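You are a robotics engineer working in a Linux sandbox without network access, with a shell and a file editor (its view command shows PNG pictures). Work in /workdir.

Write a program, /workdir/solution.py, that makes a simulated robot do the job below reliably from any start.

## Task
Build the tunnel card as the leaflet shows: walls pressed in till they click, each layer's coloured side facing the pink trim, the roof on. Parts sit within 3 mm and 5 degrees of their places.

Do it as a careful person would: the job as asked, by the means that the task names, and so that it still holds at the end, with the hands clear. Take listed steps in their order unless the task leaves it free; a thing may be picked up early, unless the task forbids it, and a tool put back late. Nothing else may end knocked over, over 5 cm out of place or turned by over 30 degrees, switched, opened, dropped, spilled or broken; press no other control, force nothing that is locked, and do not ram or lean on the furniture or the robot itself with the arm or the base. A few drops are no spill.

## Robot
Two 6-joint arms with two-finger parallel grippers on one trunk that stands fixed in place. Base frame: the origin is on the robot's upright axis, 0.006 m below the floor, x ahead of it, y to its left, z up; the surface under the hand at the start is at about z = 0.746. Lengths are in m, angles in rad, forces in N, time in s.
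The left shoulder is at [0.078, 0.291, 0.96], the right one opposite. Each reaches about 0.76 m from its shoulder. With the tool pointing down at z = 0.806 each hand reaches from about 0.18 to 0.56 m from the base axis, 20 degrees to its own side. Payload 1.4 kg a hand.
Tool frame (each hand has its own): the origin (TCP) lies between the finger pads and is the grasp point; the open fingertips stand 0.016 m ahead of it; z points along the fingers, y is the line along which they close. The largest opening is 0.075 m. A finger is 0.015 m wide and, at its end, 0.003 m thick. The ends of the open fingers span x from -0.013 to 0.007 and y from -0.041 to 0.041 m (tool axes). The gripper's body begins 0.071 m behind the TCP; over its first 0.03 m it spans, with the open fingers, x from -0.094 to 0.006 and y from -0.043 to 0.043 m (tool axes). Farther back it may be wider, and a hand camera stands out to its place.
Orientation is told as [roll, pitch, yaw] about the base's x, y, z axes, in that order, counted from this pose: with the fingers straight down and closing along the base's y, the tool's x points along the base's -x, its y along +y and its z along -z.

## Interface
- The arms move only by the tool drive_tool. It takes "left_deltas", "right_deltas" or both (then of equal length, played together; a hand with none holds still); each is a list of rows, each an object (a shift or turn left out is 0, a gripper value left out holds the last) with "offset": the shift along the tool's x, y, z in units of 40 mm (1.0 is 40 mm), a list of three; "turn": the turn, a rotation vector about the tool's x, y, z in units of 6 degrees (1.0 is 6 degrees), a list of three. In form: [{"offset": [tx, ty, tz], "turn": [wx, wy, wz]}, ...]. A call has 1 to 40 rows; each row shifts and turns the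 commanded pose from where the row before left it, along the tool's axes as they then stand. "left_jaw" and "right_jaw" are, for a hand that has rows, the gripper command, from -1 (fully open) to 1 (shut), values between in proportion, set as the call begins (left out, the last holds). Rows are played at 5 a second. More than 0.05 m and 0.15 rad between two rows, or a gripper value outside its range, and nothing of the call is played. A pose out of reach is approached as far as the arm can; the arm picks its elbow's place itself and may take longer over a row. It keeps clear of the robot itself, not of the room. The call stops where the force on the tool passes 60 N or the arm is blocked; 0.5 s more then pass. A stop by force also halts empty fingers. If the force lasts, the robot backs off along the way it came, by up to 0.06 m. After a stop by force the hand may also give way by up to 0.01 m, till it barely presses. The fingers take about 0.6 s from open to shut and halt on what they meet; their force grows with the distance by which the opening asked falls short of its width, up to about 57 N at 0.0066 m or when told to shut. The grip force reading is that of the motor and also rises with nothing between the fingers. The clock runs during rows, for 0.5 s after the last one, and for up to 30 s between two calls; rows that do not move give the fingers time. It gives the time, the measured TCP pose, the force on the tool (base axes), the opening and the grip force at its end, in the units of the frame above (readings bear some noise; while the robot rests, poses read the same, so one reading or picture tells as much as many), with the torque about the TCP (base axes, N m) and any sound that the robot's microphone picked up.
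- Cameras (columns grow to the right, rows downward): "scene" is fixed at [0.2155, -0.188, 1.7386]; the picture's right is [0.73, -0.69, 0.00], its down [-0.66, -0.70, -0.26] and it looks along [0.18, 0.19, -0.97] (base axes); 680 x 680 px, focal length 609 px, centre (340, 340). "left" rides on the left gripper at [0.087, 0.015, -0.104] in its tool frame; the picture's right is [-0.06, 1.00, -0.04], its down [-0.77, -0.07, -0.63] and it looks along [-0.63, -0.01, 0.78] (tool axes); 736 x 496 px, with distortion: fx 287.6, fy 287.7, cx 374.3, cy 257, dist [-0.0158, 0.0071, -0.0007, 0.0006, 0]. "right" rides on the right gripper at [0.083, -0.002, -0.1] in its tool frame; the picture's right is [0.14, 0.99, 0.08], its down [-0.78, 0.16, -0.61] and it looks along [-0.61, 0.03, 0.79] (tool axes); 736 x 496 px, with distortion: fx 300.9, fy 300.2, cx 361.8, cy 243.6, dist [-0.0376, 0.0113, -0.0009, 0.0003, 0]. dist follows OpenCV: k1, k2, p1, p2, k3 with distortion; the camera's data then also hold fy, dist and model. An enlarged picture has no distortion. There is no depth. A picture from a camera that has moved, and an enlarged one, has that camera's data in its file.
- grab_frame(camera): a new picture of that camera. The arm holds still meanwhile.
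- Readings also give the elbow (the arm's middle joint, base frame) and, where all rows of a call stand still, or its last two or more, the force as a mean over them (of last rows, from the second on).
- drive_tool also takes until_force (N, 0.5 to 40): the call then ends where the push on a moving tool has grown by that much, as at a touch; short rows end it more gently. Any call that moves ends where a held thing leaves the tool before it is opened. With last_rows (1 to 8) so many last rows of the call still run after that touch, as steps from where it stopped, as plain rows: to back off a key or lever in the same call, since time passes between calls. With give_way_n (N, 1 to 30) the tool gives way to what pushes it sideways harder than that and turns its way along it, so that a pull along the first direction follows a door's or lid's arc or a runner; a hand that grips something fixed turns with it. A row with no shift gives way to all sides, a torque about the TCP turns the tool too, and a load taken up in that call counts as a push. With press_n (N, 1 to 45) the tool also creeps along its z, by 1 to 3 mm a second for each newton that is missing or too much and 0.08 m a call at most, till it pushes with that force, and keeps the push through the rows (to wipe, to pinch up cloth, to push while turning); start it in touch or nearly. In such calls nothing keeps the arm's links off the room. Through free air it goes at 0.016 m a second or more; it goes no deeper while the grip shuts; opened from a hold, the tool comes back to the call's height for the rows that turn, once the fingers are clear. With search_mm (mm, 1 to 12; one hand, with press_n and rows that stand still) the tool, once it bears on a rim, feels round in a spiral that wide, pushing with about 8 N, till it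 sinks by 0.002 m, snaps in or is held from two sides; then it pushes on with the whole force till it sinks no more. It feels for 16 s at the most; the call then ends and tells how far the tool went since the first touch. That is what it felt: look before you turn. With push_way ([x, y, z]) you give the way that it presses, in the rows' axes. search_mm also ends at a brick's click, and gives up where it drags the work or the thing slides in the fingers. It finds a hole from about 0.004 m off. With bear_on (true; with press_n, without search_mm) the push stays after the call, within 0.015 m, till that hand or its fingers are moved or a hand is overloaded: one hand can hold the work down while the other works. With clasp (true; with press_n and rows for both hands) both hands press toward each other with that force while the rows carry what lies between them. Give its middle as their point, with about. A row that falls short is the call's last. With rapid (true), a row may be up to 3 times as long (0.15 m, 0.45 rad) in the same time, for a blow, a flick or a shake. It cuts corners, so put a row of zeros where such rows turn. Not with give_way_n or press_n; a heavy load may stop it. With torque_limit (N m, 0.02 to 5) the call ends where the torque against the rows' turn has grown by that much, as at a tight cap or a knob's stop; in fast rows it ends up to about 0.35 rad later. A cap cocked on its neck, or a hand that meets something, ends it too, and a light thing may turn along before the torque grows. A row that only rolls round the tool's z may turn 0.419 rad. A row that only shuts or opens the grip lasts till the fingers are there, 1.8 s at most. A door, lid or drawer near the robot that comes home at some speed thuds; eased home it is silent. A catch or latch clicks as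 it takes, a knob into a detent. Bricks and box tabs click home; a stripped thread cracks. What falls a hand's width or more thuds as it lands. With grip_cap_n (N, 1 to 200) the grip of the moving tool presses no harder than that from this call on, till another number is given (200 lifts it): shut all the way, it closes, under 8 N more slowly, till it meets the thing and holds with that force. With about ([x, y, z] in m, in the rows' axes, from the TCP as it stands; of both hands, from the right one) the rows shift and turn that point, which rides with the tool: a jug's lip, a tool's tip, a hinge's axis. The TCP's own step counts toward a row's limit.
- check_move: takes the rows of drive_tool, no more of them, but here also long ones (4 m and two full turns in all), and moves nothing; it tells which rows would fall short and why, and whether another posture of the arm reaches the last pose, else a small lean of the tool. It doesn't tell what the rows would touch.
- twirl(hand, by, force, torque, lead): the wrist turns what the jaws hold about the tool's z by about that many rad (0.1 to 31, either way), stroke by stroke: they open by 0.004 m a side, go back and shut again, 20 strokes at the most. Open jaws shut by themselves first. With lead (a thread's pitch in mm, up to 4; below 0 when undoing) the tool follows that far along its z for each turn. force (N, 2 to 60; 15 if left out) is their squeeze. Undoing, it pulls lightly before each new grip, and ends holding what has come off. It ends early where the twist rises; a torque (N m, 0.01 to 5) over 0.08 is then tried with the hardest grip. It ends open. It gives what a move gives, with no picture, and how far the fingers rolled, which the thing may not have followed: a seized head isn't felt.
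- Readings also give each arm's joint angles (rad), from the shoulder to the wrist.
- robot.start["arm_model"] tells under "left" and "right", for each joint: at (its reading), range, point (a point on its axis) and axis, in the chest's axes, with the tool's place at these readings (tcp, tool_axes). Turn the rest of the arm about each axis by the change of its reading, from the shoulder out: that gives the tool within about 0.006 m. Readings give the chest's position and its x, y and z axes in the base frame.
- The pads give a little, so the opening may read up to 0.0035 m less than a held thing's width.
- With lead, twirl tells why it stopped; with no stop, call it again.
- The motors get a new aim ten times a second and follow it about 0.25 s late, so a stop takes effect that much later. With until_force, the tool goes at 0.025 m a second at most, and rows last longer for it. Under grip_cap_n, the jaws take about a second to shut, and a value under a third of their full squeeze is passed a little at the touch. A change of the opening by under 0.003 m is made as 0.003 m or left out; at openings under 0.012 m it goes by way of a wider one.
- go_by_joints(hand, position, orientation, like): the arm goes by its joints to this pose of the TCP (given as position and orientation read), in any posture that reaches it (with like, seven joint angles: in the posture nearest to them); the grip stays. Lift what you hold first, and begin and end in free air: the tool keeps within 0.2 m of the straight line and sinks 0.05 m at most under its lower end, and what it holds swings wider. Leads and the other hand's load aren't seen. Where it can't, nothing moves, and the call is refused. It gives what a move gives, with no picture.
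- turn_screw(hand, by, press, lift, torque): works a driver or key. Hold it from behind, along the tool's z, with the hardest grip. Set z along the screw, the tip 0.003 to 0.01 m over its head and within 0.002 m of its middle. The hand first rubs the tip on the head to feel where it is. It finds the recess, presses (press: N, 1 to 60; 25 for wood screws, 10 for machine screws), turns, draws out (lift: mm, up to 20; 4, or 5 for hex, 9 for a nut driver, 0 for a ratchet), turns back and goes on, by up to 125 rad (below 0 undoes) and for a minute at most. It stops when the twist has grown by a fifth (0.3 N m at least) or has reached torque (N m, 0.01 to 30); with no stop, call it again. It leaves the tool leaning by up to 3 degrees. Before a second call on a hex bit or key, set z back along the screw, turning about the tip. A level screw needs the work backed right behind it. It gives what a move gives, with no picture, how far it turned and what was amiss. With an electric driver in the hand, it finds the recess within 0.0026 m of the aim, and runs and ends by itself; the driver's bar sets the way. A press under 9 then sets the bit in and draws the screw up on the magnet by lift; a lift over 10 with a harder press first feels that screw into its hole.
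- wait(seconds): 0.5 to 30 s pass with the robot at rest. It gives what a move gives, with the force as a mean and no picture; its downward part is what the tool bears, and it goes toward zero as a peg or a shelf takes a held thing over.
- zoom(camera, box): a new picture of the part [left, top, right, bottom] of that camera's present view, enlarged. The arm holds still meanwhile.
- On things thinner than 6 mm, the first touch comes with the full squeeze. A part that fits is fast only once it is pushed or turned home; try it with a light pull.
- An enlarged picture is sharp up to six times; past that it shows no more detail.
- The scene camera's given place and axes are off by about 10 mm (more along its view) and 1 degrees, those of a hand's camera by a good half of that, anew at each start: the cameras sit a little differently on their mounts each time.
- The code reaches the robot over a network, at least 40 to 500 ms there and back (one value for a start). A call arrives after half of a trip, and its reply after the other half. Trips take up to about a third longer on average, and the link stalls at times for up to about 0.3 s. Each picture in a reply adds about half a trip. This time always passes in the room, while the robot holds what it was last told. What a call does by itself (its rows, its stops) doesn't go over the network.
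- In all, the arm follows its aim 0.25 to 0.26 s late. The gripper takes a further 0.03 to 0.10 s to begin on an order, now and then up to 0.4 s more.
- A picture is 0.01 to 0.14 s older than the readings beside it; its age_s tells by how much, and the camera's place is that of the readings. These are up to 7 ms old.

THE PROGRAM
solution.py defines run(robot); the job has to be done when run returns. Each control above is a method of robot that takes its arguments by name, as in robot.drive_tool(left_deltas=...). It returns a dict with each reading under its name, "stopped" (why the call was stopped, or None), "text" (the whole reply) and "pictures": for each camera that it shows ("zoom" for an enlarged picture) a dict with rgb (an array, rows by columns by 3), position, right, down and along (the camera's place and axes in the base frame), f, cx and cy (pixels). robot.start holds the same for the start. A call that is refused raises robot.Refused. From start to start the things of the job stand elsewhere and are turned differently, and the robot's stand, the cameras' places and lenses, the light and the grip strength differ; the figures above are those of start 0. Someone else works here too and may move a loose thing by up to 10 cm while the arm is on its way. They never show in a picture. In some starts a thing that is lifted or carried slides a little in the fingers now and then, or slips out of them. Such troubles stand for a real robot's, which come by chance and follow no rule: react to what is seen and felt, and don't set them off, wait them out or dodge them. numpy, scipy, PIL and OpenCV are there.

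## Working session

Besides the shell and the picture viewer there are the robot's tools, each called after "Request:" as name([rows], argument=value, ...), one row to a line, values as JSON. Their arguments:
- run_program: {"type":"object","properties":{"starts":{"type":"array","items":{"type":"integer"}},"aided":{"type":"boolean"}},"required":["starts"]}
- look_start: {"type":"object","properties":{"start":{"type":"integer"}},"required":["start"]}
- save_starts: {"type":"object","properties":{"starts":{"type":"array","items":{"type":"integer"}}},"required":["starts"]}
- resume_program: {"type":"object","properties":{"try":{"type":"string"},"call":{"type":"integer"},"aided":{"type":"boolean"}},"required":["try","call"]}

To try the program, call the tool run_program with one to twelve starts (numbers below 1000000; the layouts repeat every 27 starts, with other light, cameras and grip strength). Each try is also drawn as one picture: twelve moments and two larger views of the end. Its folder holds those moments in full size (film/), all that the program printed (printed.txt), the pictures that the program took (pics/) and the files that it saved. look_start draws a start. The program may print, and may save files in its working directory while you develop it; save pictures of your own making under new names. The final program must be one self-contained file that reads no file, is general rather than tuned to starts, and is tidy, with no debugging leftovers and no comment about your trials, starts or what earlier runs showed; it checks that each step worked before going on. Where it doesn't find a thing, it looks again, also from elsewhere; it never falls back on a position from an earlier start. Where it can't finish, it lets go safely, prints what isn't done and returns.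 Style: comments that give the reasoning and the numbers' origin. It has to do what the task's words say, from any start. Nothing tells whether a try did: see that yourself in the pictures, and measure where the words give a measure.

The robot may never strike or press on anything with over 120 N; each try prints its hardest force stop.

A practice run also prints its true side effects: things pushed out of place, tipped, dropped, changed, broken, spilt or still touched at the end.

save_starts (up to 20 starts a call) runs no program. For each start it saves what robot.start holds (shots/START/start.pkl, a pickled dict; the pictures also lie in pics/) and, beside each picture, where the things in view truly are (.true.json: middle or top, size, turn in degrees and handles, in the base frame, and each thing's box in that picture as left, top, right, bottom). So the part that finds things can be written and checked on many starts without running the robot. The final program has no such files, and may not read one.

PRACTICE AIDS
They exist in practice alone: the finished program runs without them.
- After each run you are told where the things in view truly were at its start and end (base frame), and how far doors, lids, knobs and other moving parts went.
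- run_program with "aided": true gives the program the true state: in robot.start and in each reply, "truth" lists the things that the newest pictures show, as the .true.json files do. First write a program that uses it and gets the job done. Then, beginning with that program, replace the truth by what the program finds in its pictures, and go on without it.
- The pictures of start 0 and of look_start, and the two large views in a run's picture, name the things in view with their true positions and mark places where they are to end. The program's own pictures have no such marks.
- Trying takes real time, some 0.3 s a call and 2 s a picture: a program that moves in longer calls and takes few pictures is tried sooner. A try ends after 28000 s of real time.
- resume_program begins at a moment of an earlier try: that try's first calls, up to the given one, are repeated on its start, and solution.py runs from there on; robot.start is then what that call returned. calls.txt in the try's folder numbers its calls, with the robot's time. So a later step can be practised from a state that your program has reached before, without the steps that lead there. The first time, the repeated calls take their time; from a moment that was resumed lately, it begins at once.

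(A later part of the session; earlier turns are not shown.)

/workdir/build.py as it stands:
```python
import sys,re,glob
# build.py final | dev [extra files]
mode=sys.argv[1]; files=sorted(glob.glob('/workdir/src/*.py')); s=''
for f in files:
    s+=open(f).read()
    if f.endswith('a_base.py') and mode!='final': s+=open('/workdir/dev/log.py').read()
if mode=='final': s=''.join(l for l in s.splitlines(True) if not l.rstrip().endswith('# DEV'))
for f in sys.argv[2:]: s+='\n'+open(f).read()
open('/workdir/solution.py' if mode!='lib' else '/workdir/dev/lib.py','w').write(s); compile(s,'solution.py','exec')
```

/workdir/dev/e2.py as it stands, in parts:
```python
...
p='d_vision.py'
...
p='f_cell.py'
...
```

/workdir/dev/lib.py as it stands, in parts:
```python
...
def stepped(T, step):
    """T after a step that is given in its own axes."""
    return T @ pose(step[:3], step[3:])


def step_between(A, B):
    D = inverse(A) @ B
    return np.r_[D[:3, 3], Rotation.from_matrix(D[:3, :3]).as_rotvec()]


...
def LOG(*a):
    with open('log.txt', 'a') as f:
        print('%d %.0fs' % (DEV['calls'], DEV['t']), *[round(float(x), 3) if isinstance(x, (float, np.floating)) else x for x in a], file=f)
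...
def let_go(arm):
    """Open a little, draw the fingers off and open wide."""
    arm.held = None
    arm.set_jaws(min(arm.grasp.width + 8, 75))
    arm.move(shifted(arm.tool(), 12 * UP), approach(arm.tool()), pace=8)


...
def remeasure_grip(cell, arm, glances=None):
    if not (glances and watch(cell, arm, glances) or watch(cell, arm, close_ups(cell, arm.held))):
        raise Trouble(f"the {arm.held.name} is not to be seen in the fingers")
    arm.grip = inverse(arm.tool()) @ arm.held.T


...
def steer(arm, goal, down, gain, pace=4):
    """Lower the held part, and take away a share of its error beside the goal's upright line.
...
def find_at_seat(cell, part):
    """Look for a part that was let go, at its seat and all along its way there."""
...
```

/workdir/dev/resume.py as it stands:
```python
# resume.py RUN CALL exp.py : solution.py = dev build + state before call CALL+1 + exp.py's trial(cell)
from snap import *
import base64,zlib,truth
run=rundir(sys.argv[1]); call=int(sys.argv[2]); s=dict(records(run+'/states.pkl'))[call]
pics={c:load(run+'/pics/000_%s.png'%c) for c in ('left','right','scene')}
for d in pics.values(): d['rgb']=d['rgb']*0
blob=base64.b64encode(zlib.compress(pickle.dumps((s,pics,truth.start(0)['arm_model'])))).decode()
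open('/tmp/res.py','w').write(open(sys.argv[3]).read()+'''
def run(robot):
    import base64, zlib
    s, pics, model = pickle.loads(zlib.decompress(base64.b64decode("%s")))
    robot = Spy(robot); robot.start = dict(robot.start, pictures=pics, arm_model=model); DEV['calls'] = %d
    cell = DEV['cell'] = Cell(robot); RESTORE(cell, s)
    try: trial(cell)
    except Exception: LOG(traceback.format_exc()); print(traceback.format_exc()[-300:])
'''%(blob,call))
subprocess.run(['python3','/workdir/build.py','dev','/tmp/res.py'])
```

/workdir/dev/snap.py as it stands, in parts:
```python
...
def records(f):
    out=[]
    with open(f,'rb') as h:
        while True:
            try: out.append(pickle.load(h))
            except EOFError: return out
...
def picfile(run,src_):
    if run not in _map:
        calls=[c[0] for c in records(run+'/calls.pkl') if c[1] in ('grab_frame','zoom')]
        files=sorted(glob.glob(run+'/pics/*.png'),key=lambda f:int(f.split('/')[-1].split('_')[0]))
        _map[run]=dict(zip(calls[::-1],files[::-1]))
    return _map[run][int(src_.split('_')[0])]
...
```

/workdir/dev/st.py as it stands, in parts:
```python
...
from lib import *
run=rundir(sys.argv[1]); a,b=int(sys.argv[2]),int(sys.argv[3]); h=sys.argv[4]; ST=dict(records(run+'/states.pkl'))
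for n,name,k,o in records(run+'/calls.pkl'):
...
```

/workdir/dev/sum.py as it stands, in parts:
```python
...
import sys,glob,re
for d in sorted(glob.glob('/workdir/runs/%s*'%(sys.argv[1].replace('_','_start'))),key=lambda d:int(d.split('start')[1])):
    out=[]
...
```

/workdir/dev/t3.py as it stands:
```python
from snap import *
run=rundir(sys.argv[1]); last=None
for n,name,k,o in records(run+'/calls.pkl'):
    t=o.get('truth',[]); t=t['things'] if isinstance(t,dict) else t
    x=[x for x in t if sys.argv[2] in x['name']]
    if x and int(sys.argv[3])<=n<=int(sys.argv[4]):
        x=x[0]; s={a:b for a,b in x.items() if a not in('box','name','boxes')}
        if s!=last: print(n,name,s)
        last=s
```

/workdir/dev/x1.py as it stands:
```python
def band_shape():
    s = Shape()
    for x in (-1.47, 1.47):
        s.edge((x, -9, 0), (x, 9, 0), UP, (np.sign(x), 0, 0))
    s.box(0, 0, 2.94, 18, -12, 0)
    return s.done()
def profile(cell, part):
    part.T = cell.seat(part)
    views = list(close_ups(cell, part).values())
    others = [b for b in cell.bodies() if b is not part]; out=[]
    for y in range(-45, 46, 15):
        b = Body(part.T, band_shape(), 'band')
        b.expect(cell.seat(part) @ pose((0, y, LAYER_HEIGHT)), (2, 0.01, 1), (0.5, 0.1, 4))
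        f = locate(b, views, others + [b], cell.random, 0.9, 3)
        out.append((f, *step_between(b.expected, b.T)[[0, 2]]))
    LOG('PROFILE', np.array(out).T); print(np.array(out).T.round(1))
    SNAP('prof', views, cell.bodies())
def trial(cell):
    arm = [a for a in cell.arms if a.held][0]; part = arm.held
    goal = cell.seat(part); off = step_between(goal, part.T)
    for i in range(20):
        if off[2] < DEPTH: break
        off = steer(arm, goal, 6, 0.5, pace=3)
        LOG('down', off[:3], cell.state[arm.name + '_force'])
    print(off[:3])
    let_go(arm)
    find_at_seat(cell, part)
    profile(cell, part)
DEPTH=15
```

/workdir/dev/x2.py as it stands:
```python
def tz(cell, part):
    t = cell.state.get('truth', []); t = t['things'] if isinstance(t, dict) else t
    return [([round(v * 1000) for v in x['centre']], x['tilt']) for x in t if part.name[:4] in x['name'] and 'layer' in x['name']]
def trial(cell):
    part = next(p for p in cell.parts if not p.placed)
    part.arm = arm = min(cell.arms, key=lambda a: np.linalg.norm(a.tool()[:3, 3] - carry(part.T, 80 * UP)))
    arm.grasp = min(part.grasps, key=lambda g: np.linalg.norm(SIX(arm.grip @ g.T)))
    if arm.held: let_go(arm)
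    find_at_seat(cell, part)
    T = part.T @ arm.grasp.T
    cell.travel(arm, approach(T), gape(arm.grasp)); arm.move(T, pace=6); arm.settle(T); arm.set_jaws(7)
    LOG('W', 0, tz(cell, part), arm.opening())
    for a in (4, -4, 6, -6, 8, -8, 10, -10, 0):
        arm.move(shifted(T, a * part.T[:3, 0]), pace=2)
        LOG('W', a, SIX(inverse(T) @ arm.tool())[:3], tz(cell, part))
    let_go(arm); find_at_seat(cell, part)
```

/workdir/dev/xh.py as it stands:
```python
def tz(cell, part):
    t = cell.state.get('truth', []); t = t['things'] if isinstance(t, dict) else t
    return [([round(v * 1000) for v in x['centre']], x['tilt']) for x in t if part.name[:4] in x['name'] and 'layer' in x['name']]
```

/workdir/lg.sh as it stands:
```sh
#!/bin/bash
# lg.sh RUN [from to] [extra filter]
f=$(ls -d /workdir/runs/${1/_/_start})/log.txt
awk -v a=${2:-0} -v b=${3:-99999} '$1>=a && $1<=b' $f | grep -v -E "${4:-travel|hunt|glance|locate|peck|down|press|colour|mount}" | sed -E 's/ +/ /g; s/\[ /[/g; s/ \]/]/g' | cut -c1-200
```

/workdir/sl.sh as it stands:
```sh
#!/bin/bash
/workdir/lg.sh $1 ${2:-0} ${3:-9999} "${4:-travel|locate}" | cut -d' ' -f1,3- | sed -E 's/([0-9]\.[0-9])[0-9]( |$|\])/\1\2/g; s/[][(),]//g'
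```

Request:
resume_program(try="runs/039_start26", call=197, aided=true)

```text
start 26: the program ran to its end; ended at 305 s after 0 calls; force stops 0; side effects: tunnel tree is still touched; picture: runs/040_start26/film.png
truly, at the start (base frame, m): orange sky layer middle [0.446, -0.106, 0.796], turned -84.0 degrees; purple hill layer middle [0.564, 0.268, 0.789], turned -84.0 degrees; teal tree layer middle [0.4, 0.249, 0.792], turned -84.0 degrees; pink tulip layer middle [0.525, -0.097, 0.795], turned -84.0 degrees; cream window layer middle [0.481, 0.258, 0.797], turned -84.0 degrees; tunnel card roof middle [0.622, -0.123, 0.767], turned 65.0 degrees; white grooved wall middle [0.485, 0.377, 0.804], turned 96.0 degrees; white grooved wall middle [0.496, -0.219, 0.804], turned 96.0 degrees; tunnel card base middle [0.502, 0.08, 0.76], turned -84.0 degrees; blue project board middle [0.5, 0.08, 0.759], turned -84.0 degrees
truly, at the end (base frame, m): orange sky layer middle [0.527, 0.082, 0.808], turned -83.0 degrees; purple hill layer middle [0.518, 0.082, 0.801], turned -83.0 degrees; teal tree layer middle [0.508, 0.081, 0.888], turned -84.0 degrees; pink tulip layer middle [0.525, -0.097, 0.795], turned -84.0 degrees; cream window layer middle [0.479, 0.258, 0.797], turned -84.0 degrees; tunnel card roof middle [0.622, -0.123, 0.767], turned 65.0 degrees; white grooved wall middle [0.502, 0.139, 0.807], turned 97.0 degrees; white grooved wall middle [0.516, 0.021, 0.807], turned 97.0 degrees; tunnel card base middle [0.502, 0.079, 0.76], turned -83.0 degrees; blue project board middle [0.5, 0.08, 0.759], turned -84.0 degrees; tunnel card leaflet middle [0.768, 0.18, 0.879], turned -84.0 degrees
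eback (most recent call last):
  File "solution.py", line 1755, in run
    try: trial(cell)
         ~~~~~^^^^^^
  File "solution.py", line 1738, in trial
    arm = [a for a in cell.arms if a.held][0]; part = arm.held
          ~~~~~~~~~~~~~~~~~~~~~~~~~~~~~~~~^^^
IndexError: list index out of range
```

```bash
cd /workdir/dev; export OMP_NUM_THREADS=1; sed -i 's/    arm = \[a for a in cell.arms if a.held\]\[0\]; part = arm.held/    part = next(p for p in cell.parts if not p.placed); arm = part.arm; arm.held = part/' x1.py; python3 resume.py 039_26 197 x1.py
```

```text
(no output)
```

Request:
resume_program(try="runs/039_start26", call=197, aided=true)

```text
start 26: the program ran to its end; ended at 336 s after 22 calls; force stops 0; side effects: none; picture: runs/041_start26/film.png
truly, at the start (base frame, m): orange sky layer middle [0.446, -0.106, 0.796], turned -84.0 degrees; purple hill layer middle [0.564, 0.268, 0.789], turned -84.0 degrees; teal tree layer middle [0.4, 0.249, 0.792], turned -84.0 degrees; pink tulip layer middle [0.525, -0.097, 0.795], turned -84.0 degrees; cream window layer middle [0.481, 0.258, 0.797], turned -84.0 degrees; tunnel card roof middle [0.622, -0.123, 0.767], turned 65.0 degrees; white grooved wall middle [0.485, 0.377, 0.804], turned 96.0 degrees; white grooved wall middle [0.496, -0.219, 0.804], turned 96.0 degrees; tunnel card base middle [0.502, 0.08, 0.76], turned -84.0 degrees; blue project board middle [0.5, 0.08, 0.759], turned -84.0 degrees
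truly, at the end (base frame, m): orange sky layer middle [0.527, 0.082, 0.808], turned -84.0 degrees; purple hill layer middle [0.518, 0.081, 0.801], turned -83.0 degrees; teal tree layer middle [0.509, 0.08, 0.803], turned -83.0 degrees; pink tulip layer middle [0.525, -0.097, 0.795], turned -84.0 degrees; cream window layer middle [0.479, 0.258, 0.797], turned -84.0 degrees; tunnel card roof middle [0.622, -0.123, 0.767], turned 65.0 degrees; white grooved wall middle [0.502, 0.139, 0.807], turned 97.0 degrees; white grooved wall middle [0.516, 0.021, 0.807], turned 97.0 degrees; tunnel card base middle [0.502, 0.079, 0.76], turned -83.0 degrees; blue project board middle [0.5, 0.08, 0.759], turned -84.0 degrees; tunnel card leaflet middle [0.768, 0.18, 0.879], turned -84.0 degrees
[-0.58  0.4  10.78]
[[ 0.7  0.8  0.8  0.8  0.8  0.8  0.9]
 [ 0.6  0.6  0.6  0.5  0.5  0.3 -0. ]
 [ 0.6  0.5  0.4  0.3  0.2  0.1  0. ]]
```

```bash
cd /workdir; ./sl.sh 041_26
```

```text
198 down -0.4 -0.7 87.5 5.1 -0.9 1.9
199 down -0.3 -0.4 81.6 1.7 -0.3 2.2
200 down -0.0 -0.3 75.8 0.1 0.3 1.3
201 down -1.0 0.0 68.6 -1.5 1.2 1.0
202 down -0.9 -0.5 62.8 2.9 1.1 0.6
203 down 0.5 -0.4 57.9 2.4 0.1 1.4
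204 down 1.8 -0.2 52.9 -1.3 0.1 1.7
205 down 1.3 0.5 45.2 -6.7 2.0 -1.8
206 down -0.4 0.8 40.6 -0.4 -0.4 1.7
207 down -0.3 0.6 34.4 1.0 0.3 0.7
208 down 0.3 0.3 28.6 -1.1 -0.1 2.5
209 down 0.5 -0.9 22.3 -0.3 0.3 1.1
210 down -0.2 -0.4 16.3 0.5 -0.8 1.6
211 down -0.5 0.4 10.7 2.0 -1.2 2.1
214 glance left 0.909 0.1 0.1 0.9 0.0 -0.1 -0.0 0.944
215 glance right 0.899 0.1 -0.5 0.1 -0.0 -0.0 -0.0 0.944
217 scan 0.8 0.8 0.4 0.4 0.3 0.3 0.3 0.4 0.4 0.4 0.4 0.6 0.6
217 PLACED teal layer 0.811 0.5 1.1 0.2 -0.5 0.0 0.1 base -0.3 -1.1 0.1
219 PROFILE 0.7 0.8 0.8 0.7 0.8 0.8 0.8
```

```bash
cd /workdir/dev; export OMP_NUM_THREADS=1; sed -i 's/^DEPTH=.*/DEPTH=200/' x1.py; python3 resume.py 039_26 197 x1.py
```

```text
(no output)
```

Request:
resume_program(try="runs/039_start26", call=197, aided=true)

```text
start 26: the program ran to its end; ended at 314 s after 8 calls; force stops 0; side effects: none; picture: runs/042_start26/film.png
truly, at the start (base frame, m): orange sky layer middle [0.446, -0.106, 0.796], turned -84.0 degrees; purple hill layer middle [0.564, 0.268, 0.789], turned -84.0 degrees; teal tree layer middle [0.4, 0.249, 0.792], turned -84.0 degrees; pink tulip layer middle [0.525, -0.097, 0.795], turned -84.0 degrees; cream window layer middle [0.481, 0.258, 0.797], turned -84.0 degrees; tunnel card roof middle [0.622, -0.123, 0.767], turned 65.0 degrees; white grooved wall middle [0.485, 0.377, 0.804], turned 96.0 degrees; white grooved wall middle [0.496, -0.219, 0.804], turned 96.0 degrees; tunnel card base middle [0.502, 0.08, 0.76], turned -84.0 degrees; blue project board middle [0.5, 0.08, 0.759], turned -84.0 degrees
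truly, at the end (base frame, m): orange sky layer middle [0.527, 0.082, 0.808], turned -83.0 degrees; purple hill layer middle [0.518, 0.082, 0.801], turned -83.0 degrees; teal tree layer middle [0.509, 0.081, 0.838], turned -83.0 degrees; pink tulip layer middle [0.525, -0.097, 0.795], turned -84.0 degrees; cream window layer middle [0.479, 0.258, 0.797], turned -84.0 degrees; tunnel card roof middle [0.622, -0.123, 0.767], turned 65.0 degrees; white grooved wall middle [0.502, 0.139, 0.807], turned 97.0 degrees; white grooved wall middle [0.516, 0.021, 0.807], turned 97.0 degrees; tunnel card base middle [0.502, 0.079, 0.76], turned -83.0 degrees; blue project board middle [0.5, 0.08, 0.759], turned -84.0 degrees; tunnel card leaflet middle [0.768, 0.18, 0.879], turned -84.0 degrees
[-0.78 -0.58 89.89]
[[ 0.6  0.7  0.5  0.4  0.5  0.5  0.4]
 [ 0.1  0.6  1.2  2.1  6.4  6.3 -0.2]
 [-0.4  6.4 -0.   3.1  2.4  2.3 -0.1]]
```

```bash
cd /workdir; cat > dev/t5.py <<'E'
import glob,re,collections,sys
R=collections.defaultdict(list)
for d in sorted(glob.glob('/workdir/runs/0*')):
    try: L=open(d+'/log.txt').read().split('\n')
    except FileNotFoundError: continue
    for l in L:
        w=l.replace('[',' ').replace(']',' ').split()
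        if len(w)>4 and w[2]=='PLACED' and w[4]=='layer' and 'base' in w:
            i=w.index('base'); f=float(w[i-7]); v=[float(x) for x in w[i-6:i]]
            if v[2]>8 and f>0.7: R[w[3]].append((d[-11:].replace('start',''),v[2],v[3]))
        if len(w)>3 and w[2]=='CAUGHT': R['caught'].append((d[-11:],w[3:]))
for k,v in R.items():
    print(k,v if k=='caught' else ' '.join('%s:%.0f/%.1f'%a for a in v))
E
python3 dev/t5.py; cat dev/downs.py | head -20
```

```text
caught [('/018_start0', ['teal', 'layer', '74.84']), ('/018_start7', ['teal', 'layer', '74.336']), ('/018_start7', ['pink', 'layer', '81.151'])]
teal /018_0:66/1.0 028_20:57/4.0 /036_0:66/2.1 /036_0:73/0.2 /037_0:66/2.1 /037_0:65/2.3 039_22:16/0.8 039_23:84/-0.3 039_23:90/0.1 039_39:58/1.6 039_41:53/1.4 039_46:31/0.9 042_26:36/1.0
pink /018_7:68/0.5
purple 028_17:78/-0.5 031_22:68/2.6 035_17:78/-0.9 035_17:77/-0.2 035_17:76/0.3 035_17:77/-0.5 038_17:78/-0.9 038_17:70/1.3
cream 039_40:67/2.5
import glob,sys
for d in sorted(glob.glob('/workdir/runs/%s_*'%sys.argv[1])):
    out=''
    for l in open(d+'/log.txt'):
        w=l.replace('[',' ').replace(']',' ').replace(',',' ').split()
        if len(w)<4: continue
        if w[2]=='IN': out+='\n  '+w[3][:3]+' '
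        if w[2]=='down':
            v=[float(x) for x in w[-9:]]; out+=' %+.1f%s'%(v[1],'!%d'%v[2] if abs(v[0])>2.5 else '')
    print(d[-8:],';'.join(l for l in out.split('\n') if '.' in l and 'roo' not in l))
```

```bash
cd /workdir; for r in 013 014 015 016 017 018; do python3 dev/downs.py $r; done 2>&1 | cut -c1-900; grep -n -A28 "^def slide\|^def lower" src_018/i_job.py | head -60
```

```text
3_start0 
3_start1   ora  +1.2;  pur  -1.7!32;  tea  -0.4;  pin  +0.7;  cre  -0.2
4_start0   ora  +0.2 +0.1 +0.7 +0.2 +0.2 -0.5 -0.6 -0.6 +0.7;  pur  +0.7 -0.0 -1.4 +0.8 +1.1 +0.6 -0.1;  tea  +0.9 +6.5!54;  tea  +1.6 +4.3!50;  tea  -1.5 -1.8 -0.0 +0.3!27 +3.3!18
_start16 
4_start2   ora  +0.2 -1.2 +0.3 -1.2 +0.5 -0.2 +0.2 +0.5 +0.4;  pur  +0.3 +0.1 -0.9!36
4_start7   ora  +0.5 +0.3 +0.1 +0.2 +0.1 -0.6 -0.1 -0.4 +0.0;  pur  +0.5 -0.1 -0.6 -0.0 +0.3 +0.8 -0.2
5_start0  +1.4 +2.5!-10 +3.4!-10 +3.3!-11
6_start0  -8.7 -9.9 -9.0 -8.9 -10.1 -8.9 -10.4!0 -10.0 -10.9!0 -9.6 -11.5!1 -7.6 -9.8 -9.2 -9.9 -9.1 -9.7!0 -9.1 -10.4 -10.0 -11.1 -9.8 -11.2 -8.1 -9.4 -12.5 -12.8 -13.8 -12.9 -13.9 -20.0 -8.3 -8.4 -9.2 -8.3 -10.6!0 -6.0 -5.4 -11.1 -11.8 -11.6 -12.4!0
Traceback (most recent call last):
  File "/workdir/dev/downs.py", line 4, in <module>
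    for l in open(d+'/log.txt'):
             ~~~~^^^^^^^^^^^^^^
FileNotFoundError: [Errno 2] No such file or directory: '/workdir/runs/017_start0/log.txt'
8_start0   ora  -0.5 -0.1 +0.2 -0.3 +0.2 -0.7 -0.3 -0.6 +0.3 +0.3 -0.1 +0.2 -0.8 +0.1;  pur  +0.1 +1.2 -0.3 +0.2 -0.2 +0.6 -0.5 +0.2 -0.1 -0.1;  tea  -0.6 +0.4 +2.3!42
_start11   ora  +0.0 +0.1 -0.0 +0.4 +0.0 +0.6 -0.3 +0.5 -0.3 -0.4 +0.7 -0.3 -0.1;  pur  -0.8 -0.7 -0.1 +0.1 -0.0 -0.1 -0.0 +0.3 +0.3;  tea  +0.7 +0.5 +0.9 +0.5 +0.1 -0.7 +0.1 -0.1 -0.6;  pin  +0.7 +0.8 +0.6 +0.3 -0.0 +0.1 +0.3 +0.2 -0.3;  cre  +0.2 -0.1 -0.2 -0.1 +0.3 +0.2 -0.4 +0.0 -0.8
_start14   ora  -0.7 -0.4 +0.2 -0.2 -0.1 -0.5 +0.3 -0.2 -0.7 -0.2 -0.2 +0.9 -0.5
_start18 
8_start3   ora  +0.1 +0.0 -0.4 -0.3 +0.7 -0.2 -0.1 +0.1 -0.4 -0.1 -0.1 -0.1 +0.3;  pur  -0.4 -0.1 -0.1 -0.6 +0.4 +0.4 +0.4 -0.2 -0.2;  tea  +0.1 +0.2 +0.6 -0.1 +0.1 +0.5 +0.3 -0.3 -0.2;  pin  +0.8 +0.5 +0.8 +0.5 +0.2 +0.1 -0.3 +0.8 +0.3;  cre  -0.8 -0.7 -0.8 -0.2 -0.9 -0.4 -0.4 +0.0 -0.4
8_start7   ora  +0.1 -1.0 +1.0 +0.7 +0.1 -0.3 +0.7 -0.4 +0.1 +0.2 -0.0 -0.1 +1.0;  pur  +1.6 +1.3 +0.5 +0.4 +0.0 +0.2 +0.3 +0.8 +0.2 +0.2;  tea  +0.1 +0.4 +1.9!42;  pin  +0.4 +1.8!49
8_start8 
8_start9   ora  -0.4 +0.2 -0.1 -0.2 +0.2 +0.1 +0.1 -0.7 -0.6 -0.9 -0.2 +0.4 -1.1;  pur  -0.2 -0.1 -0.6 -0.4 +0.4 +0.2 +0.1 +0.8 +0.1;  tea  -0.4 +0.2 -0.1 +0.1 +0.1 -0.6 -0.8 -0.2 +0.3;  pin  -0.4 +0.3 -0.2 +0.6 -0.4 +0.5 -0.0 +0.5 +0.2;  cre  +0.6 +0.6 -1.2 -0.6 -0.7 -0.3 -0.4 -0.7 -0.3
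179:def slide_down(cell, arm, height):
180-    """Lower a part that has entered till it is so far short of its seat. A layer buckles under
181-    about 4 N, so one that catches in its grooves is not pushed on: let go, it slides by itself."""
182-    goal = shifted(cell.seat(arm.held), height * UP)
183-    aim = step_between(goal, arm.tool() @ arm.grip)[2]
184-    while aim > 0:
185-        off = steer(arm, goal, min(7, aim), 0.5)
186-        aim = max(aim - 7, 0)
187-        LOG('  down', round(aim, 1), off / [1, 1, 1, DEG, DEG, DEG], cell.state[arm.name + '_force'])  # DEV
188-        if off[2] - aim > 6 or abs(off[0]) > 2.5:
189-            LOG('CAUGHT', arm.held.name, off[2] + height)  # DEV
190-            return arm.move(shifted(goal, (off[2] + 1) * UP) @ inverse(arm.grip), pace=4)
191-
192-
193-def press_home(cell, arm, clicks):
194-    """Push the held wall down till it clicks. The arm gives about 1 mm for each newton, and
195-    push fits take 38 N at most."""
196-    seat, pushed = cell.seat(arm.held), 0
197-    while cell.clicks == clicks and pushed < 60 and cell.state[arm.name + "_force"][2] < 50:
198-        off = steer(arm, seat, 4, 0, pace=2.1)
199-        pushed += 4
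200-        LOG('  press', pushed, off / [1, 1, 1, DEG, DEG, DEG], cell.state[arm.name + '_force'])  # DEV
201-    arm.move(arm.tool())
202-    if cell.clicks == clicks:
203-        raise Trouble(f"the {arm.held.name} did not click")
204-
205-
206-def check_seat(cell, part, views):
207-    """See that a part that was let go has come to rest at its seat."""
```

```bash
cd /workdir/dev; export OMP_NUM_THREADS=1; sed -n '1,/^def trial/p' x1.py | head -n -1 > xp.py; cat xh.py xp.py > x2.py; cat >> x2.py <<'E'
def trial(cell):
    part = next(p for p in cell.parts if not p.placed); arm = part.arm; arm.held = part
    seat = cell.seat(part)
    off = steer(arm, seat, 3, 0.5, pace=3)
    z0 = tz(cell, part)[0][0][2] - off[2] * cell.scale
    for rep in range(3):
      for bx, by in [(0, 0), (0, -1.5), (0, 1.5), (-1.2, 0), (1.2, 0)]:
        goal = stepped(seat, (bx, by, 0, 0, 0, 0))
        off = step_between(goal, part.T)
        off = steer(arm, goal, off[2] - 84, 0.7, pace=4)
        off = steer(arm, goal, 1, 0.7, pace=4)
        res = 'ok'; tr = []
        while off[2] > 64:
            off = steer(arm, goal, 2.5, 0.5, pace=3)
            h = (tz(cell, part)[0][0][2] - z0) / cell.scale
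            tr.append('%.0f:%.1f,%.1f,%.1f' % (off[2], off[0] + bx, off[1] + by, h - off[2]))
            if h - off[2] > 2.2 or abs(off[0]) > 2.5: res = 'caught %.0f' % h; break
        LOG('PASS', bx, by, res, *tr)
    off = step_between(seat, part.T)
    steer(arm, seat, 0, 0.7)
    let_go(arm)
    find_at_seat(cell, part)
    profile(cell, part)
E
python3 resume.py 039_26 197 x2.py
```

```text
(no output)
```

Request:
resume_program(try="runs/039_start26", call=197, aided=true)

```text
start 26: the program ran to its end; ended at 390 s after 72 calls; force stops 0; side effects: none; picture: runs/043_start26/film.png
truly, at the start (base frame, m): orange sky layer middle [0.446, -0.106, 0.796], turned -84.0 degrees; purple hill layer middle [0.564, 0.268, 0.789], turned -84.0 degrees; teal tree layer middle [0.4, 0.249, 0.792], turned -84.0 degrees; pink tulip layer middle [0.525, -0.097, 0.795], turned -84.0 degrees; cream window layer middle [0.481, 0.258, 0.797], turned -84.0 degrees; tunnel card roof middle [0.622, -0.123, 0.767], turned 65.0 degrees; white grooved wall middle [0.485, 0.377, 0.804], turned 96.0 degrees; white grooved wall middle [0.496, -0.219, 0.804], turned 96.0 degrees; tunnel card base middle [0.502, 0.08, 0.76], turned -84.0 degrees; blue project board middle [0.5, 0.08, 0.759], turned -84.0 degrees
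truly, at the end (base frame, m): orange sky layer middle [0.526, 0.087, 0.808], turned -82.0 degrees; purple hill layer middle [0.517, 0.086, 0.801], turned -82.0 degrees; teal tree layer middle [0.508, 0.084, 0.88], turned -82.0 degrees; pink tulip layer middle [0.525, -0.097, 0.795], turned -84.0 degrees; cream window layer middle [0.479, 0.258, 0.797], turned -84.0 degrees; tunnel card roof middle [0.622, -0.123, 0.767], turned 65.0 degrees; white grooved wall middle [0.5, 0.144, 0.807], turned 98.0 degrees; white grooved wall middle [0.516, 0.026, 0.807], turned 98.0 degrees; tunnel card base middle [0.5, 0.084, 0.76], turned -82.0 degrees; blue project board middle [0.5, 0.08, 0.759], turned -84.0 degrees; tunnel card leaflet middle [0.768, 0.18, 0.879], turned -84.0 degrees
[[ 0.4  0.4  0.5  0.4  0.4  0.   0. ]
 [-0.2 -1.8 -0.8  1.8 -0.1 -0.1 -0.2]
 [ 0.   0.1  0.  -0.  -0.  -0.  -0.1]]
```

```bash
cd /workdir; grep -E "PASS|PLACED" runs/043_start26/log.txt | cut -c1-230
```

```text
209 319s PASS 0 0 ok 80:0.1,-0.5,0.7 79:0.3,-0.3,-0.1 76:0.1,-0.3,0.4 74:0.6,0.5,0.2 72:0.2,-0.4,1.2 69:0.3,-0.9,0.7 66:0.3,0.3,0.8 65:0.1,0.6,0.2 62:0.6,-0.1,0.8
218 330s PASS 0 -1.5 ok 78:-1.0,-1.0,0.7 76:-1.5,-1.5,0.6 75:-1.1,-1.3,0.1 73:-0.2,-0.9,0.8 70:-0.4,-1.1,0.8 68:0.2,-2.0,1.2 64:0.7,-2.0,0.2
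223 336s PASS 0 1.5 caught 85 84:1.3,0.8,1.1 83:2.0,-0.7,1.7 82:4.3,-0.6,2.8
226 340s PASS -1.2 0 caught 84 80:-5.9,-0.9,3.9
229 343s PASS 1.2 0 caught 84 80:5.8,-0.6,3.6
232 346s PASS 0 0 caught 83 79:0.2,1.7,3.4
235 350s PASS 0 -1.5 caught 83 80:-0.3,-0.4,3.3
238 353s PASS 0 1.5 caught 80 77:-0.7,1.0,2.5
242 358s PASS -1.2 0 caught 80 78:-3.0,1.2,2.0 77:-2.1,0.3,2.3
245 362s PASS 1.2 0 caught 87 84:3.2,-0.3,3.0
248 365s PASS 0 0 caught 87 83:1.2,-1.3,4.3
251 368s PASS 0 -1.5 caught 84 80:0.2,-2.3,4.0
254 372s PASS 0 1.5 caught 84 80:-1.5,1.1,4.3
257 375s PASS -1.2 0 caught 83 80:1.6,0.5,3.4
260 379s PASS 1.2 0 caught 83 80:0.8,0.0,3.2
267 384s PLACED teal layer 0.789 [-0.38  1.38 80.3   4.24  0.63  0.15] base [-1.02  3.81  1.49]
```

```bash
cd /workdir/dev; export OMP_NUM_THREADS=1; cat > fin.py <<'E'
# fin.py RUN : final truth of each part in the base's axes
from snap import *
for run in sorted(glob.glob('/workdir/runs/%s*'%sys.argv[1].replace('_','_start'))):
    last={}
    for n,name,k,o in records(run+'/calls.pkl'):
        t=o.get('truth',[]); t=t['things'] if isinstance(t,dict) else t
        for x in t: last[x['name']]=x
    sc=records(run+'/states.pkl')[-1][1]['scale']
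    b=last['tunnel card base']; a=np.radians(b['yaw']+90); a=(a+np.pi/2)%np.pi-np.pi/2; R=np.array([[np.cos(a),np.sin(a)],[-np.sin(a),np.cos(a)]])
    out=[]
    for i,w in enumerate(('orange','purple','teal','pink','cream','roof')):
        x=[v for k,v in last.items() if w in k][0]; d=(np.array(x['centre'])-b['centre'])*1000
        p=R@d[:2]-[(8+9.8*(2-i)*(i<5))*sc,0]
        out.append('%s %.1f %.1f %.0f %d/%d'%(w[:3],*p,d[2],(x['yaw']-b['yaw']+90)%180-90,x['tilt']))
    print(run[-3:],' | '.join(out))
E
python3 fin.py 039
```

```text
t22 ora 0.8 -0.5 50 0/0 | pur 0.5 -0.3 43 0/0 | tea 1.1 -0.2 45 0/0 | pin -0.2 0.0 49 0/0 | cre 0.4 -0.8 51 0/0 | roo 0.1 -0.1 101 0/0
t23 ora -0.4 0.6 49 0/0 | pur -0.0 1.1 42 -1/0 | tea 2.4 0.5 44 -2/1 | pin 3.3 -180.3 36 0/0 | cre 8.8 184.4 38 0/0 | roo 87.1 -217.3 8 -1/0
t24 ora -0.4 0.0 51 0/0 | pur 0.3 3.0 119 0/26 | tea -89.9 189.0 34 0/3 | pin 3.8 -188.0 38 0/0 | cre 11.5 188.0 40 0/0 | roo 92.1 -220.0 8 -47/0
t25 ora 0.4 1.0 51 0/0 | pur -0.8 1.0 43 0/0 | tea 0.0 1.0 46 0/1 | pin -0.2 1.0 49 0/0 | cre -0.4 1.0 51 0/0 | roo 0.0 0.0 103 0/0
t26 ora -0.9 -0.1 48 0/0 | pur -0.6 1.0 41 0/0 | tea 0.5 0.0 43 0/0 | pin -0.3 0.2 46 0/0 | cre -0.1 0.3 48 0/0 | roo 0.6 1.0 97 0/0
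t37 ora 0.4 -0.5 47 0/0 | pur 0.5 0.7 40 0/0 | tea 0.6 0.9 43 0/1 | pin 0.7 0.0 46 0/0 | cre 0.8 0.2 48 0/0 | roo 0.6 -0.1 96 0/0
t39 ora -0.4 0.2 48 0/0 | pur -0.1 1.1 41 1/0 | tea 0.2 1.0 44 1/1 | pin -0.4 0.7 47 0/0 | cre 0.0 0.6 49 0/0 | roo 0.4 -0.0 99 0/0
t40 ora 0.0 -0.6 50 -1/0 | pur 0.6 -0.1 42 -1/0 | tea 0.2 0.4 45 0/1 | pin 0.7 0.9 48 -1/0 | cre 0.3 0.4 50 0/0 | roo 0.2 -0.6 101 0/0
t41 ora -0.5 0.0 49 0/0 | pur -0.1 0.0 42 0/0 | tea 1.3 0.0 44 -1/0 | pin 3.7 -181.0 36 0/0 | cre 6.1 182.0 38 0/2 | roo 70.3 -220.0 8 25/0
t42 ora 0.5 0.3 47 0/0 | pur 0.6 0.2 40 -1/0 | tea 2.6 -0.1 42 -1/0 | pin -0.3 0.2 46 0/0 | cre 0.7 0.1 48 -1/0 | roo 0.6 0.2 95 0/0
t43 ora -0.5 246.5 -752 -2/90 | pur -122.5 22.7 295 -14/26 | tea -116.6 63.6 34 -3/4 | pin -77.3 -331.3 13 5/90 | cre -49.6 41.8 13 -5/90 | roo -4.9 -387.7 5 -20/9
t46 ora 0.6 0.1 51 0/0 | pur -0.6 0.2 43 0/0 | tea 0.1 0.2 46 0/0 | pin -0.2 0.2 49 0/0 | cre 0.5 0.2 51 0/0 | roo 0.2 1.2 103 0/0
```

```bash
cd /workdir/dev; export OMP_NUM_THREADS=1; python3 t3.py 039_26 teal 195 999 | cut -c1-120; python3 t3.py 039_26 "card base" 195 999 | cut -c1-120; ../sl.sh 039_26 197 240 "travel|locate|glance|scan" | head -20; python3 snap.py 039_42 31 -raw -c 2 -s 1.3
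```

```text
195 drive_tool {'centre': [0.508, 0.081, 0.887], 'size': [0.114, 0.003, 0.085], 'yaw': -84.0, 'tilt': 1, 'foot_top_z': [
197 zoom {'centre': [0.508, 0.081, 0.888], 'size': [0.114, 0.003, 0.085], 'yaw': -84.0, 'tilt': 1, 'foot_top_z': [0.837,
198 drive_tool {'centre': [0.511, 0.08, 0.803], 'size': [0.114, 0.003, 0.085], 'yaw': -84.0, 'tilt': 1, 'foot_top_z': [0
231 drive_tool {'centre': [0.51, 0.08, 0.803], 'size': [0.114, 0.003, 0.085], 'yaw': -83.0, 'tilt': 1, 'foot_top_z': [0.
319 drive_tool {'centre': [0.51, 0.08, 0.803], 'size': [0.114, 0.003, 0.085], 'yaw': -83.0, 'tilt': 0, 'foot_top_z': [0.
195 drive_tool {'centre': [0.502, 0.079, 0.76], 'size': [0.147, 0.079, 0.011], 'yaw': -83.0, 'tilt': 0, 'foot_top_z': [0
302 drive_tool {'centre': [0.501, 0.079, 0.76], 'size': [0.147, 0.079, 0.011], 'yaw': -83.0, 'tilt': 0, 'foot_top_z': [0
317 drive_tool {'centre': [0.502, 0.079, 0.76], 'size': [0.147, 0.079, 0.011], 'yaw': -83.0, 'tilt': 0, 'foot_top_z': [0
197 watch teal layer 0.757 -0.7 -0.5 -7.1 -0.1 -0.9 -0.1 slid 1.3 -1. -0.8 -0.1 -1.3 0.2 base -0.3 -0.6 0.2
197 IN teal layer 0
205 PLACED teal layer 0.698 2.7 0.9 0.5 -1.3 0.0 -1.9 base -0.4 -0.8 0.1
205 TROUBLE the teal layer is not in its place
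218 PLACED teal layer 0.663 1.3 1.2 2.8 0.1 -0.5 -0.3 base -0.4 -0.8 0.1
224 PLACED teal layer 0.669 1.3 1.2 2.8 0.2 -0.5 -0.2 base -0.5 -0.8 0.1
228 press 3 4.825 -0.3 -0.7 2.5
229 press 6 10.312 1.1 0.1 0.3
230 PRESSED teal layer 6 10.312 0
237 PLACED teal layer 0.612 1.7 -0.1 0.7 -0.1 0.0 -0.3 base -0.5 -0.8 0.1
237 plan pink layer 5.787 right 0 0 81|t62 to90 skew 0. 0. 0.
```

View /workdir/m.png

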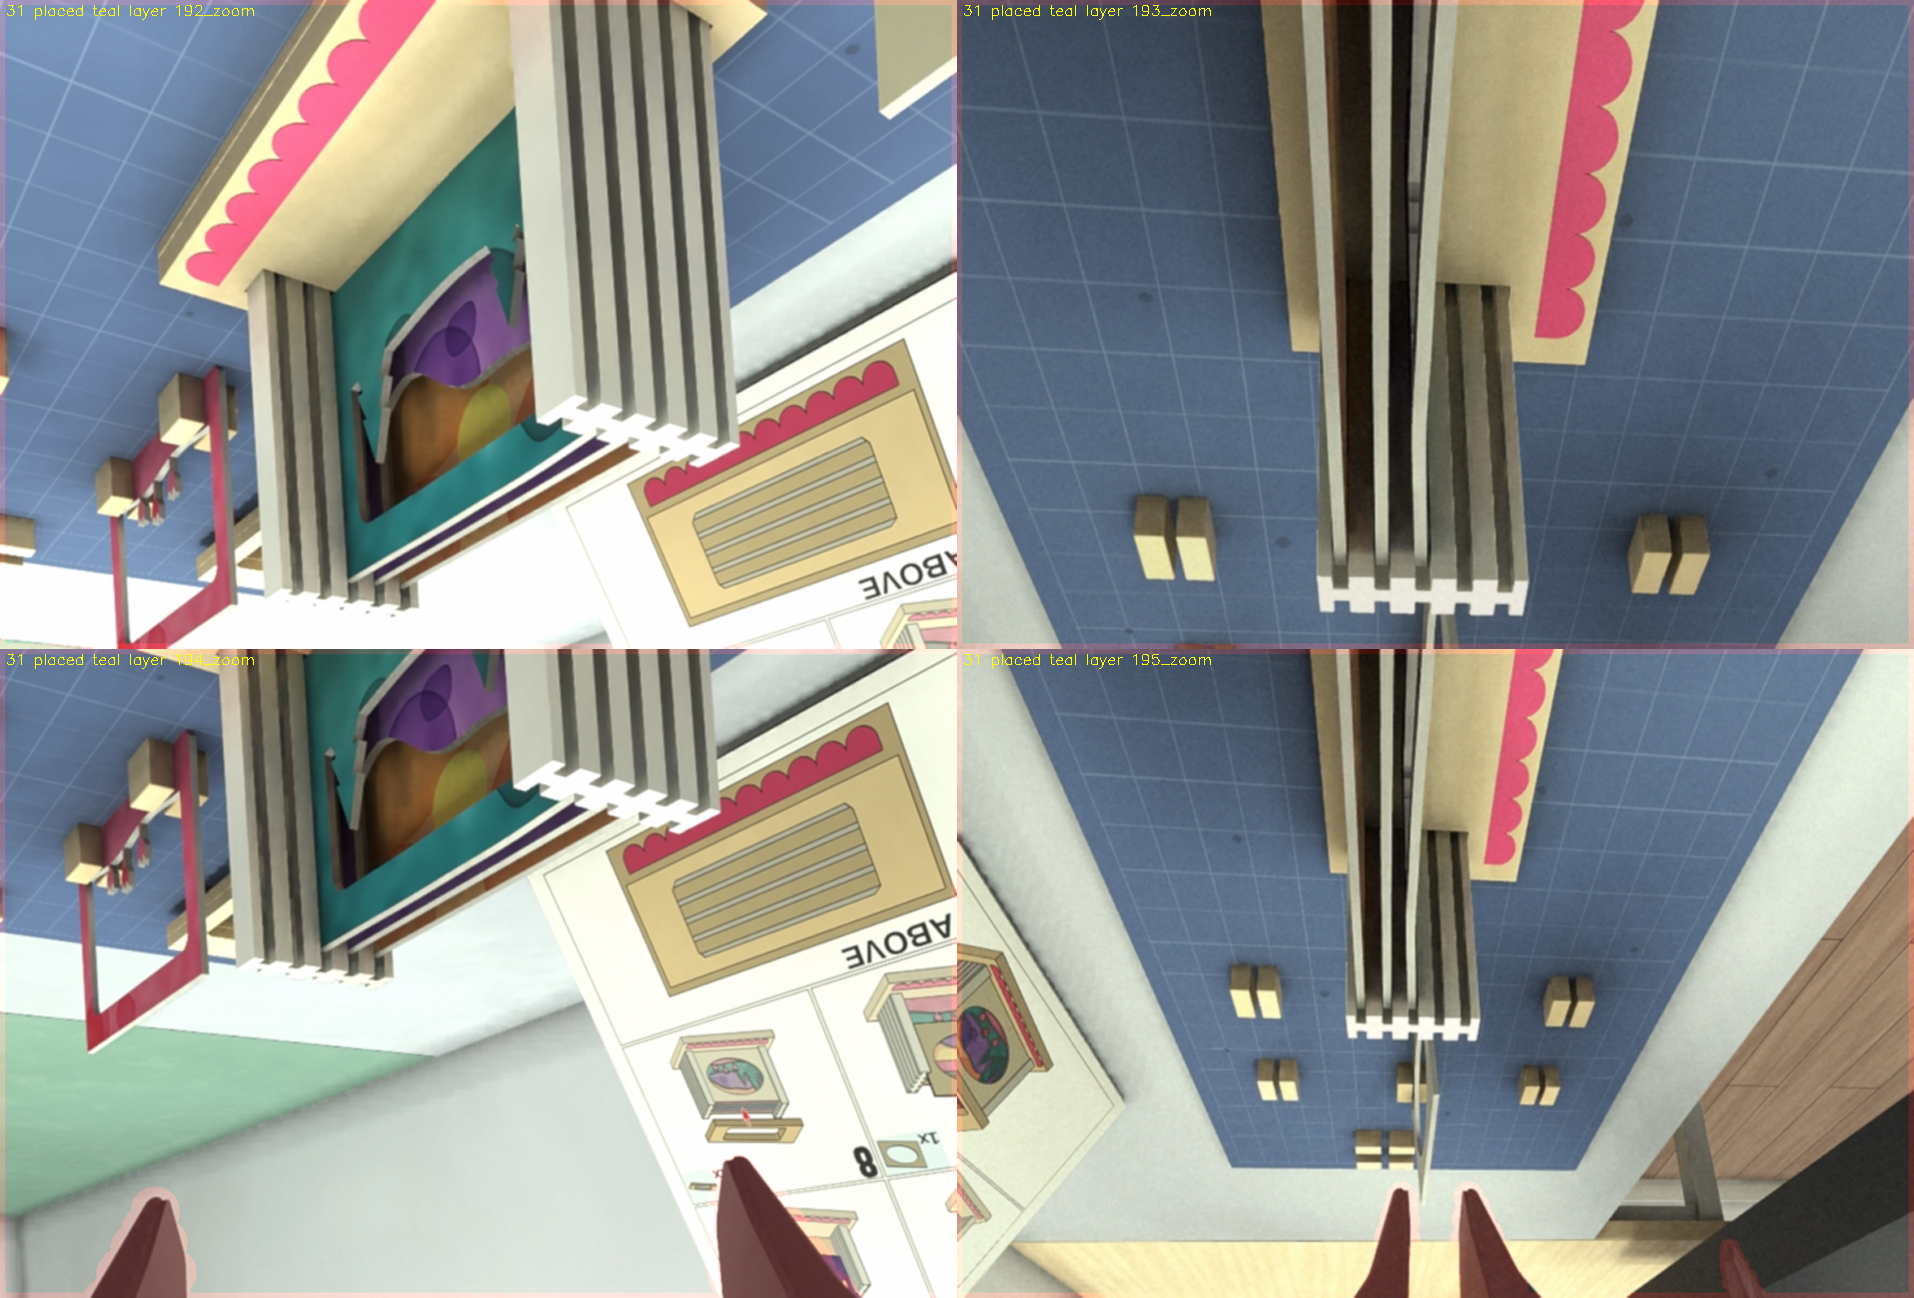

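```bash
cd /workdir; cat > dev/t6.py <<'E'
import glob,re,collections,sys
R=collections.defaultdict(list)
for d in sorted(glob.glob('/workdir/runs/%s*'%sys.argv[1])):
    try: L=open(d+'/log.txt').read().split('\n')
    except FileNotFoundError: continue
    w0=None; st=0
    for l in L:
        w=l.replace('[',' ').replace(']',' ').split()
        if len(w)<5: continue
        if w[2]=='watch' and 'slid' in w: i=w.index('slid'); w0=[float(x) for x in w[i-6:i]]
        if w[2]=='IN': st=1
        if w[2]=='PLACED' and w[4]=='layer' and 'base' in w and st and w0:
            st=0; i=w.index('base'); f=float(w[i-7]); v=[float(x) for x in w[i-6:i]]
            R[w[3]].append((w0[1],w0[3],w0[0],w0[4],w0[5],d[-11:].replace('start',''),'STUCK %.0f y%.1f r%.1f'%(v[2],v[1],v[3]) if v[2]>6 else 'bow %.1f'%v[0] if abs(v[0])>1 else '', v[1]))
for k,v in R.items():
    print(k)
    if k in('teal','purple'):
      for a in sorted(v): print('  y%.1f roll%.1f | x%.1f pitch%.1f yaw%.1f %s %s  yend %.1f'%a)
    else: print('  ',' '.join('%.1f/%.1f%s'%(a[0],a[1],a[6]) for a in sorted(v)))
E
python3 dev/t6.py '0[23]'
```

```text
orange
   -0.7/-0.1 -0.6/0.2 -0.4/-0.0 -0.4/0.1 -0.4/-0.1 -0.4/-0.0 -0.3/-0.0 -0.3/0.0 -0.2/0.2 -0.2/-0.4 -0.2/-0.1 -0.2/-0.2 0.6/0.1 0.7/0.1 0.7/-0.1
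purple
  y-1.6 roll-0.2 | x0.6 pitch-0.0 yaw-0.1 039_24 STUCK 50 y0.3 r-0.8  yend 0.3
  y-1.1 roll-0.3 | x0.6 pitch0.3 yaw0.1 028_17 STUCK 78 y-0.4 r-0.5  yend -0.4
  y-0.4 roll-0.1 | x0.5 pitch-0.3 yaw-0.0 039_23   yend -0.1
  y-0.3 roll0.0 | x0.3 pitch0.5 yaw0.3 031_22 STUCK 68 y0.9 r2.6  yend 0.9
  y0.0 roll-0.0 | x0.3 pitch-0.3 yaw-0.0 028_20   yend 0.2
  y0.1 roll-0.0 | x-0.6 pitch0.1 yaw-0.0 039_39   yend -0.8
  y0.1 roll0.0 | x-0.1 pitch-0.6 yaw-0.2 039_26   yend 0.1
  y0.1 roll0.1 | x-0.2 pitch-0.2 yaw0.3 039_22   yend -0.4
  y0.2 roll0.1 | x-0.0 pitch-0.1 yaw0.0 039_40   yend -0.3
  y0.2 roll-0.1 | x0.8 pitch0.1 yaw0.1 039_46   yend 0.3
  y0.4 roll-0.3 | x0.3 pitch0.5 yaw0.3 039_25   yend -0.1
  y0.5 roll-0.7 | x-0.3 pitch-0.6 yaw0.0 039_37   yend 0.4
  y0.5 roll-0.1 | x0.7 pitch-0.1 yaw-0.2 039_41   yend 0.1
  y0.6 roll-0.2 | x0.4 pitch0.5 yaw0.2 039_42   yend 0.2
teal
  y-1.3 roll-1.1 | x0.1 pitch-1.0 yaw-0.0 039_23 STUCK 84 y1.6 r-0.3  yend 1.6
  y-1.0 roll-0.2 | x0.3 pitch-0.3 yaw-0.1 039_22 STUCK 16 y0.5 r0.8  yend 0.5
  y-0.6 roll0.1 | x0.4 pitch-0.1 yaw-0.0 039_41 STUCK 53 y0.4 r1.4  yend 0.4
  y-0.5 roll-0.1 | x-0.8 pitch-1.0 yaw-0.2 039_26 bow 2.7  yend 1.0
  y-0.5 roll-0.2 | x-0.2 pitch-0.3 yaw0.1 039_46 STUCK 31 y0.2 r0.9  yend 0.2
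  y-0.4 roll-0.0 | x-0.5 pitch-0.7 yaw-0.0 039_37 bow 1.4  yend -0.1
  y-0.3 roll0.0 | x-0.2 pitch-0.2 yaw0.2 031_22 bow 1.7  yend -1.1
  y0.1 roll0.1 | x0.0 pitch-0.3 yaw-0.0 039_42 bow 1.4  yend -0.5
  y0.3 roll0.2 | x-0.0 pitch-0.3 yaw0.1 039_40   yend -0.3
  y0.5 roll0.4 | x0.1 pitch-0.4 yaw0.4 039_39 STUCK 58 y-0.2 r1.6  yend -0.2
  y0.6 roll0.3 | x0.5 pitch-0.5 yaw-0.2 039_25   yend 0.4
  y1.6 roll0.8 | x0.5 pitch-1.2 yaw0.1 028_20 STUCK 57 y0.9 r4.0  yend 0.9
pink
   -1.1/-0.0 -0.7/0.2 -0.5/-0.1 -0.4/-0.1bow -1.3 -0.4/0.1 -0.4/-0.1bow -1.3 -0.2/0.1 -0.1/0.1 0.2/0.1 0.5/0.0 0.9/0.4
cream
   -0.5/-0.1 -0.4/0.2 -0.4/-0.2 -0.3/0.1 0.0/0.0 0.2/-0.5 0.3/-0.1 0.4/0.2 0.5/0.1STUCK 67 y0.9 r2.5
```

```bash
cd /workdir/dev; export OMP_NUM_THREADS=1; cat xh.py xp.py > x2.py; cat >> x2.py <<'E'
def trial(cell):
    part = next(p for p in cell.parts if not p.placed); arm = part.arm; arm.held = part
    z0 = tz(cell, part)[0][0][2] - step_between(cell.seat(part), part.T)[2] * cell.scale
    for by in [-0.7] * 8 + [0] * 8 + [-0.7] * 3 + [0.7] * 5:
        off = step_between(cell.seat(part), part.T)
        off = steer(arm, cell.seat(part), off[2] - 89, 0.7, pace=4)
        remeasure_grip(cell, arm)
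        goal = stepped(cell.seat(part), (0, by, 0, 0, 0, 0))
        off = steer(arm, goal, 0, 0.7, pace=4)
        res = 'ok'; tr = []
        while off[2] > 66:
            off = steer(arm, goal, 2.5, 0.5, pace=3)
            h = (tz(cell, part)[0][0][2] - z0) / cell.scale
            tr.append('%.0f:%.1f,%.1f' % (off[2], off[1] + by, h - off[2]))
            if h - off[2] > 2.0 or abs(off[0]) > 2.5: res = 'caught %.0f x%.1f' % (h, off[0]); break
        LOG('PASS', by, res, *tr)
    off = step_between(cell.seat(part), part.T)
    let_go(arm)
    find_at_seat(cell, part)
    profile(cell, part)
E
python3 resume.py 039_26 197 x2.py
```

```text
(no output)
```

Request:
resume_program(try="runs/039_start26", call=197, aided=true)

```text
start 26: the program ran to its end; ended at 630 s after 277 calls; force stops 0; side effects: none; picture: runs/044_start26/film.png
truly, at the start (base frame, m): orange sky layer middle [0.446, -0.106, 0.796], turned -84.0 degrees; purple hill layer middle [0.564, 0.268, 0.789], turned -84.0 degrees; teal tree layer middle [0.4, 0.249, 0.792], turned -84.0 degrees; pink tulip layer middle [0.525, -0.097, 0.795], turned -84.0 degrees; cream window layer middle [0.481, 0.258, 0.797], turned -84.0 degrees; tunnel card roof middle [0.622, -0.123, 0.767], turned 65.0 degrees; white grooved wall middle [0.485, 0.377, 0.804], turned 96.0 degrees; white grooved wall middle [0.496, -0.219, 0.804], turned 96.0 degrees; tunnel card base middle [0.502, 0.08, 0.76], turned -84.0 degrees; blue project board middle [0.5, 0.08, 0.759], turned -84.0 degrees
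truly, at the end (base frame, m): orange sky layer middle [0.531, 0.094, 0.808], turned -81.0 degrees; purple hill layer middle [0.522, 0.092, 0.801], turned -81.0 degrees; teal tree layer middle [0.513, 0.091, 0.803], turned -80.0 degrees; pink tulip layer middle [0.525, -0.097, 0.795], turned -84.0 degrees; cream window layer middle [0.479, 0.258, 0.797], turned -84.0 degrees; tunnel card roof middle [0.622, -0.123, 0.767], turned 65.0 degrees; white grooved wall middle [0.504, 0.149, 0.807], turned 100.0 degrees; white grooved wall middle [0.523, 0.032, 0.807], turned 99.0 degrees; tunnel card base middle [0.506, 0.09, 0.76], turned -81.0 degrees; blue project board middle [0.5, 0.08, 0.759], turned -84.0 degrees; tunnel card leaflet middle [0.768, 0.18, 0.879], turned -84.0 degrees
[[ 0.8  0.9  0.9  0.9  0.9  0.5  0.5]
 [-0.   0.  -0.   0.   0.1  0.  -0.1]
 [ 0.4  0.2  0.2  0.1  0.   0.  -0. ]]
```

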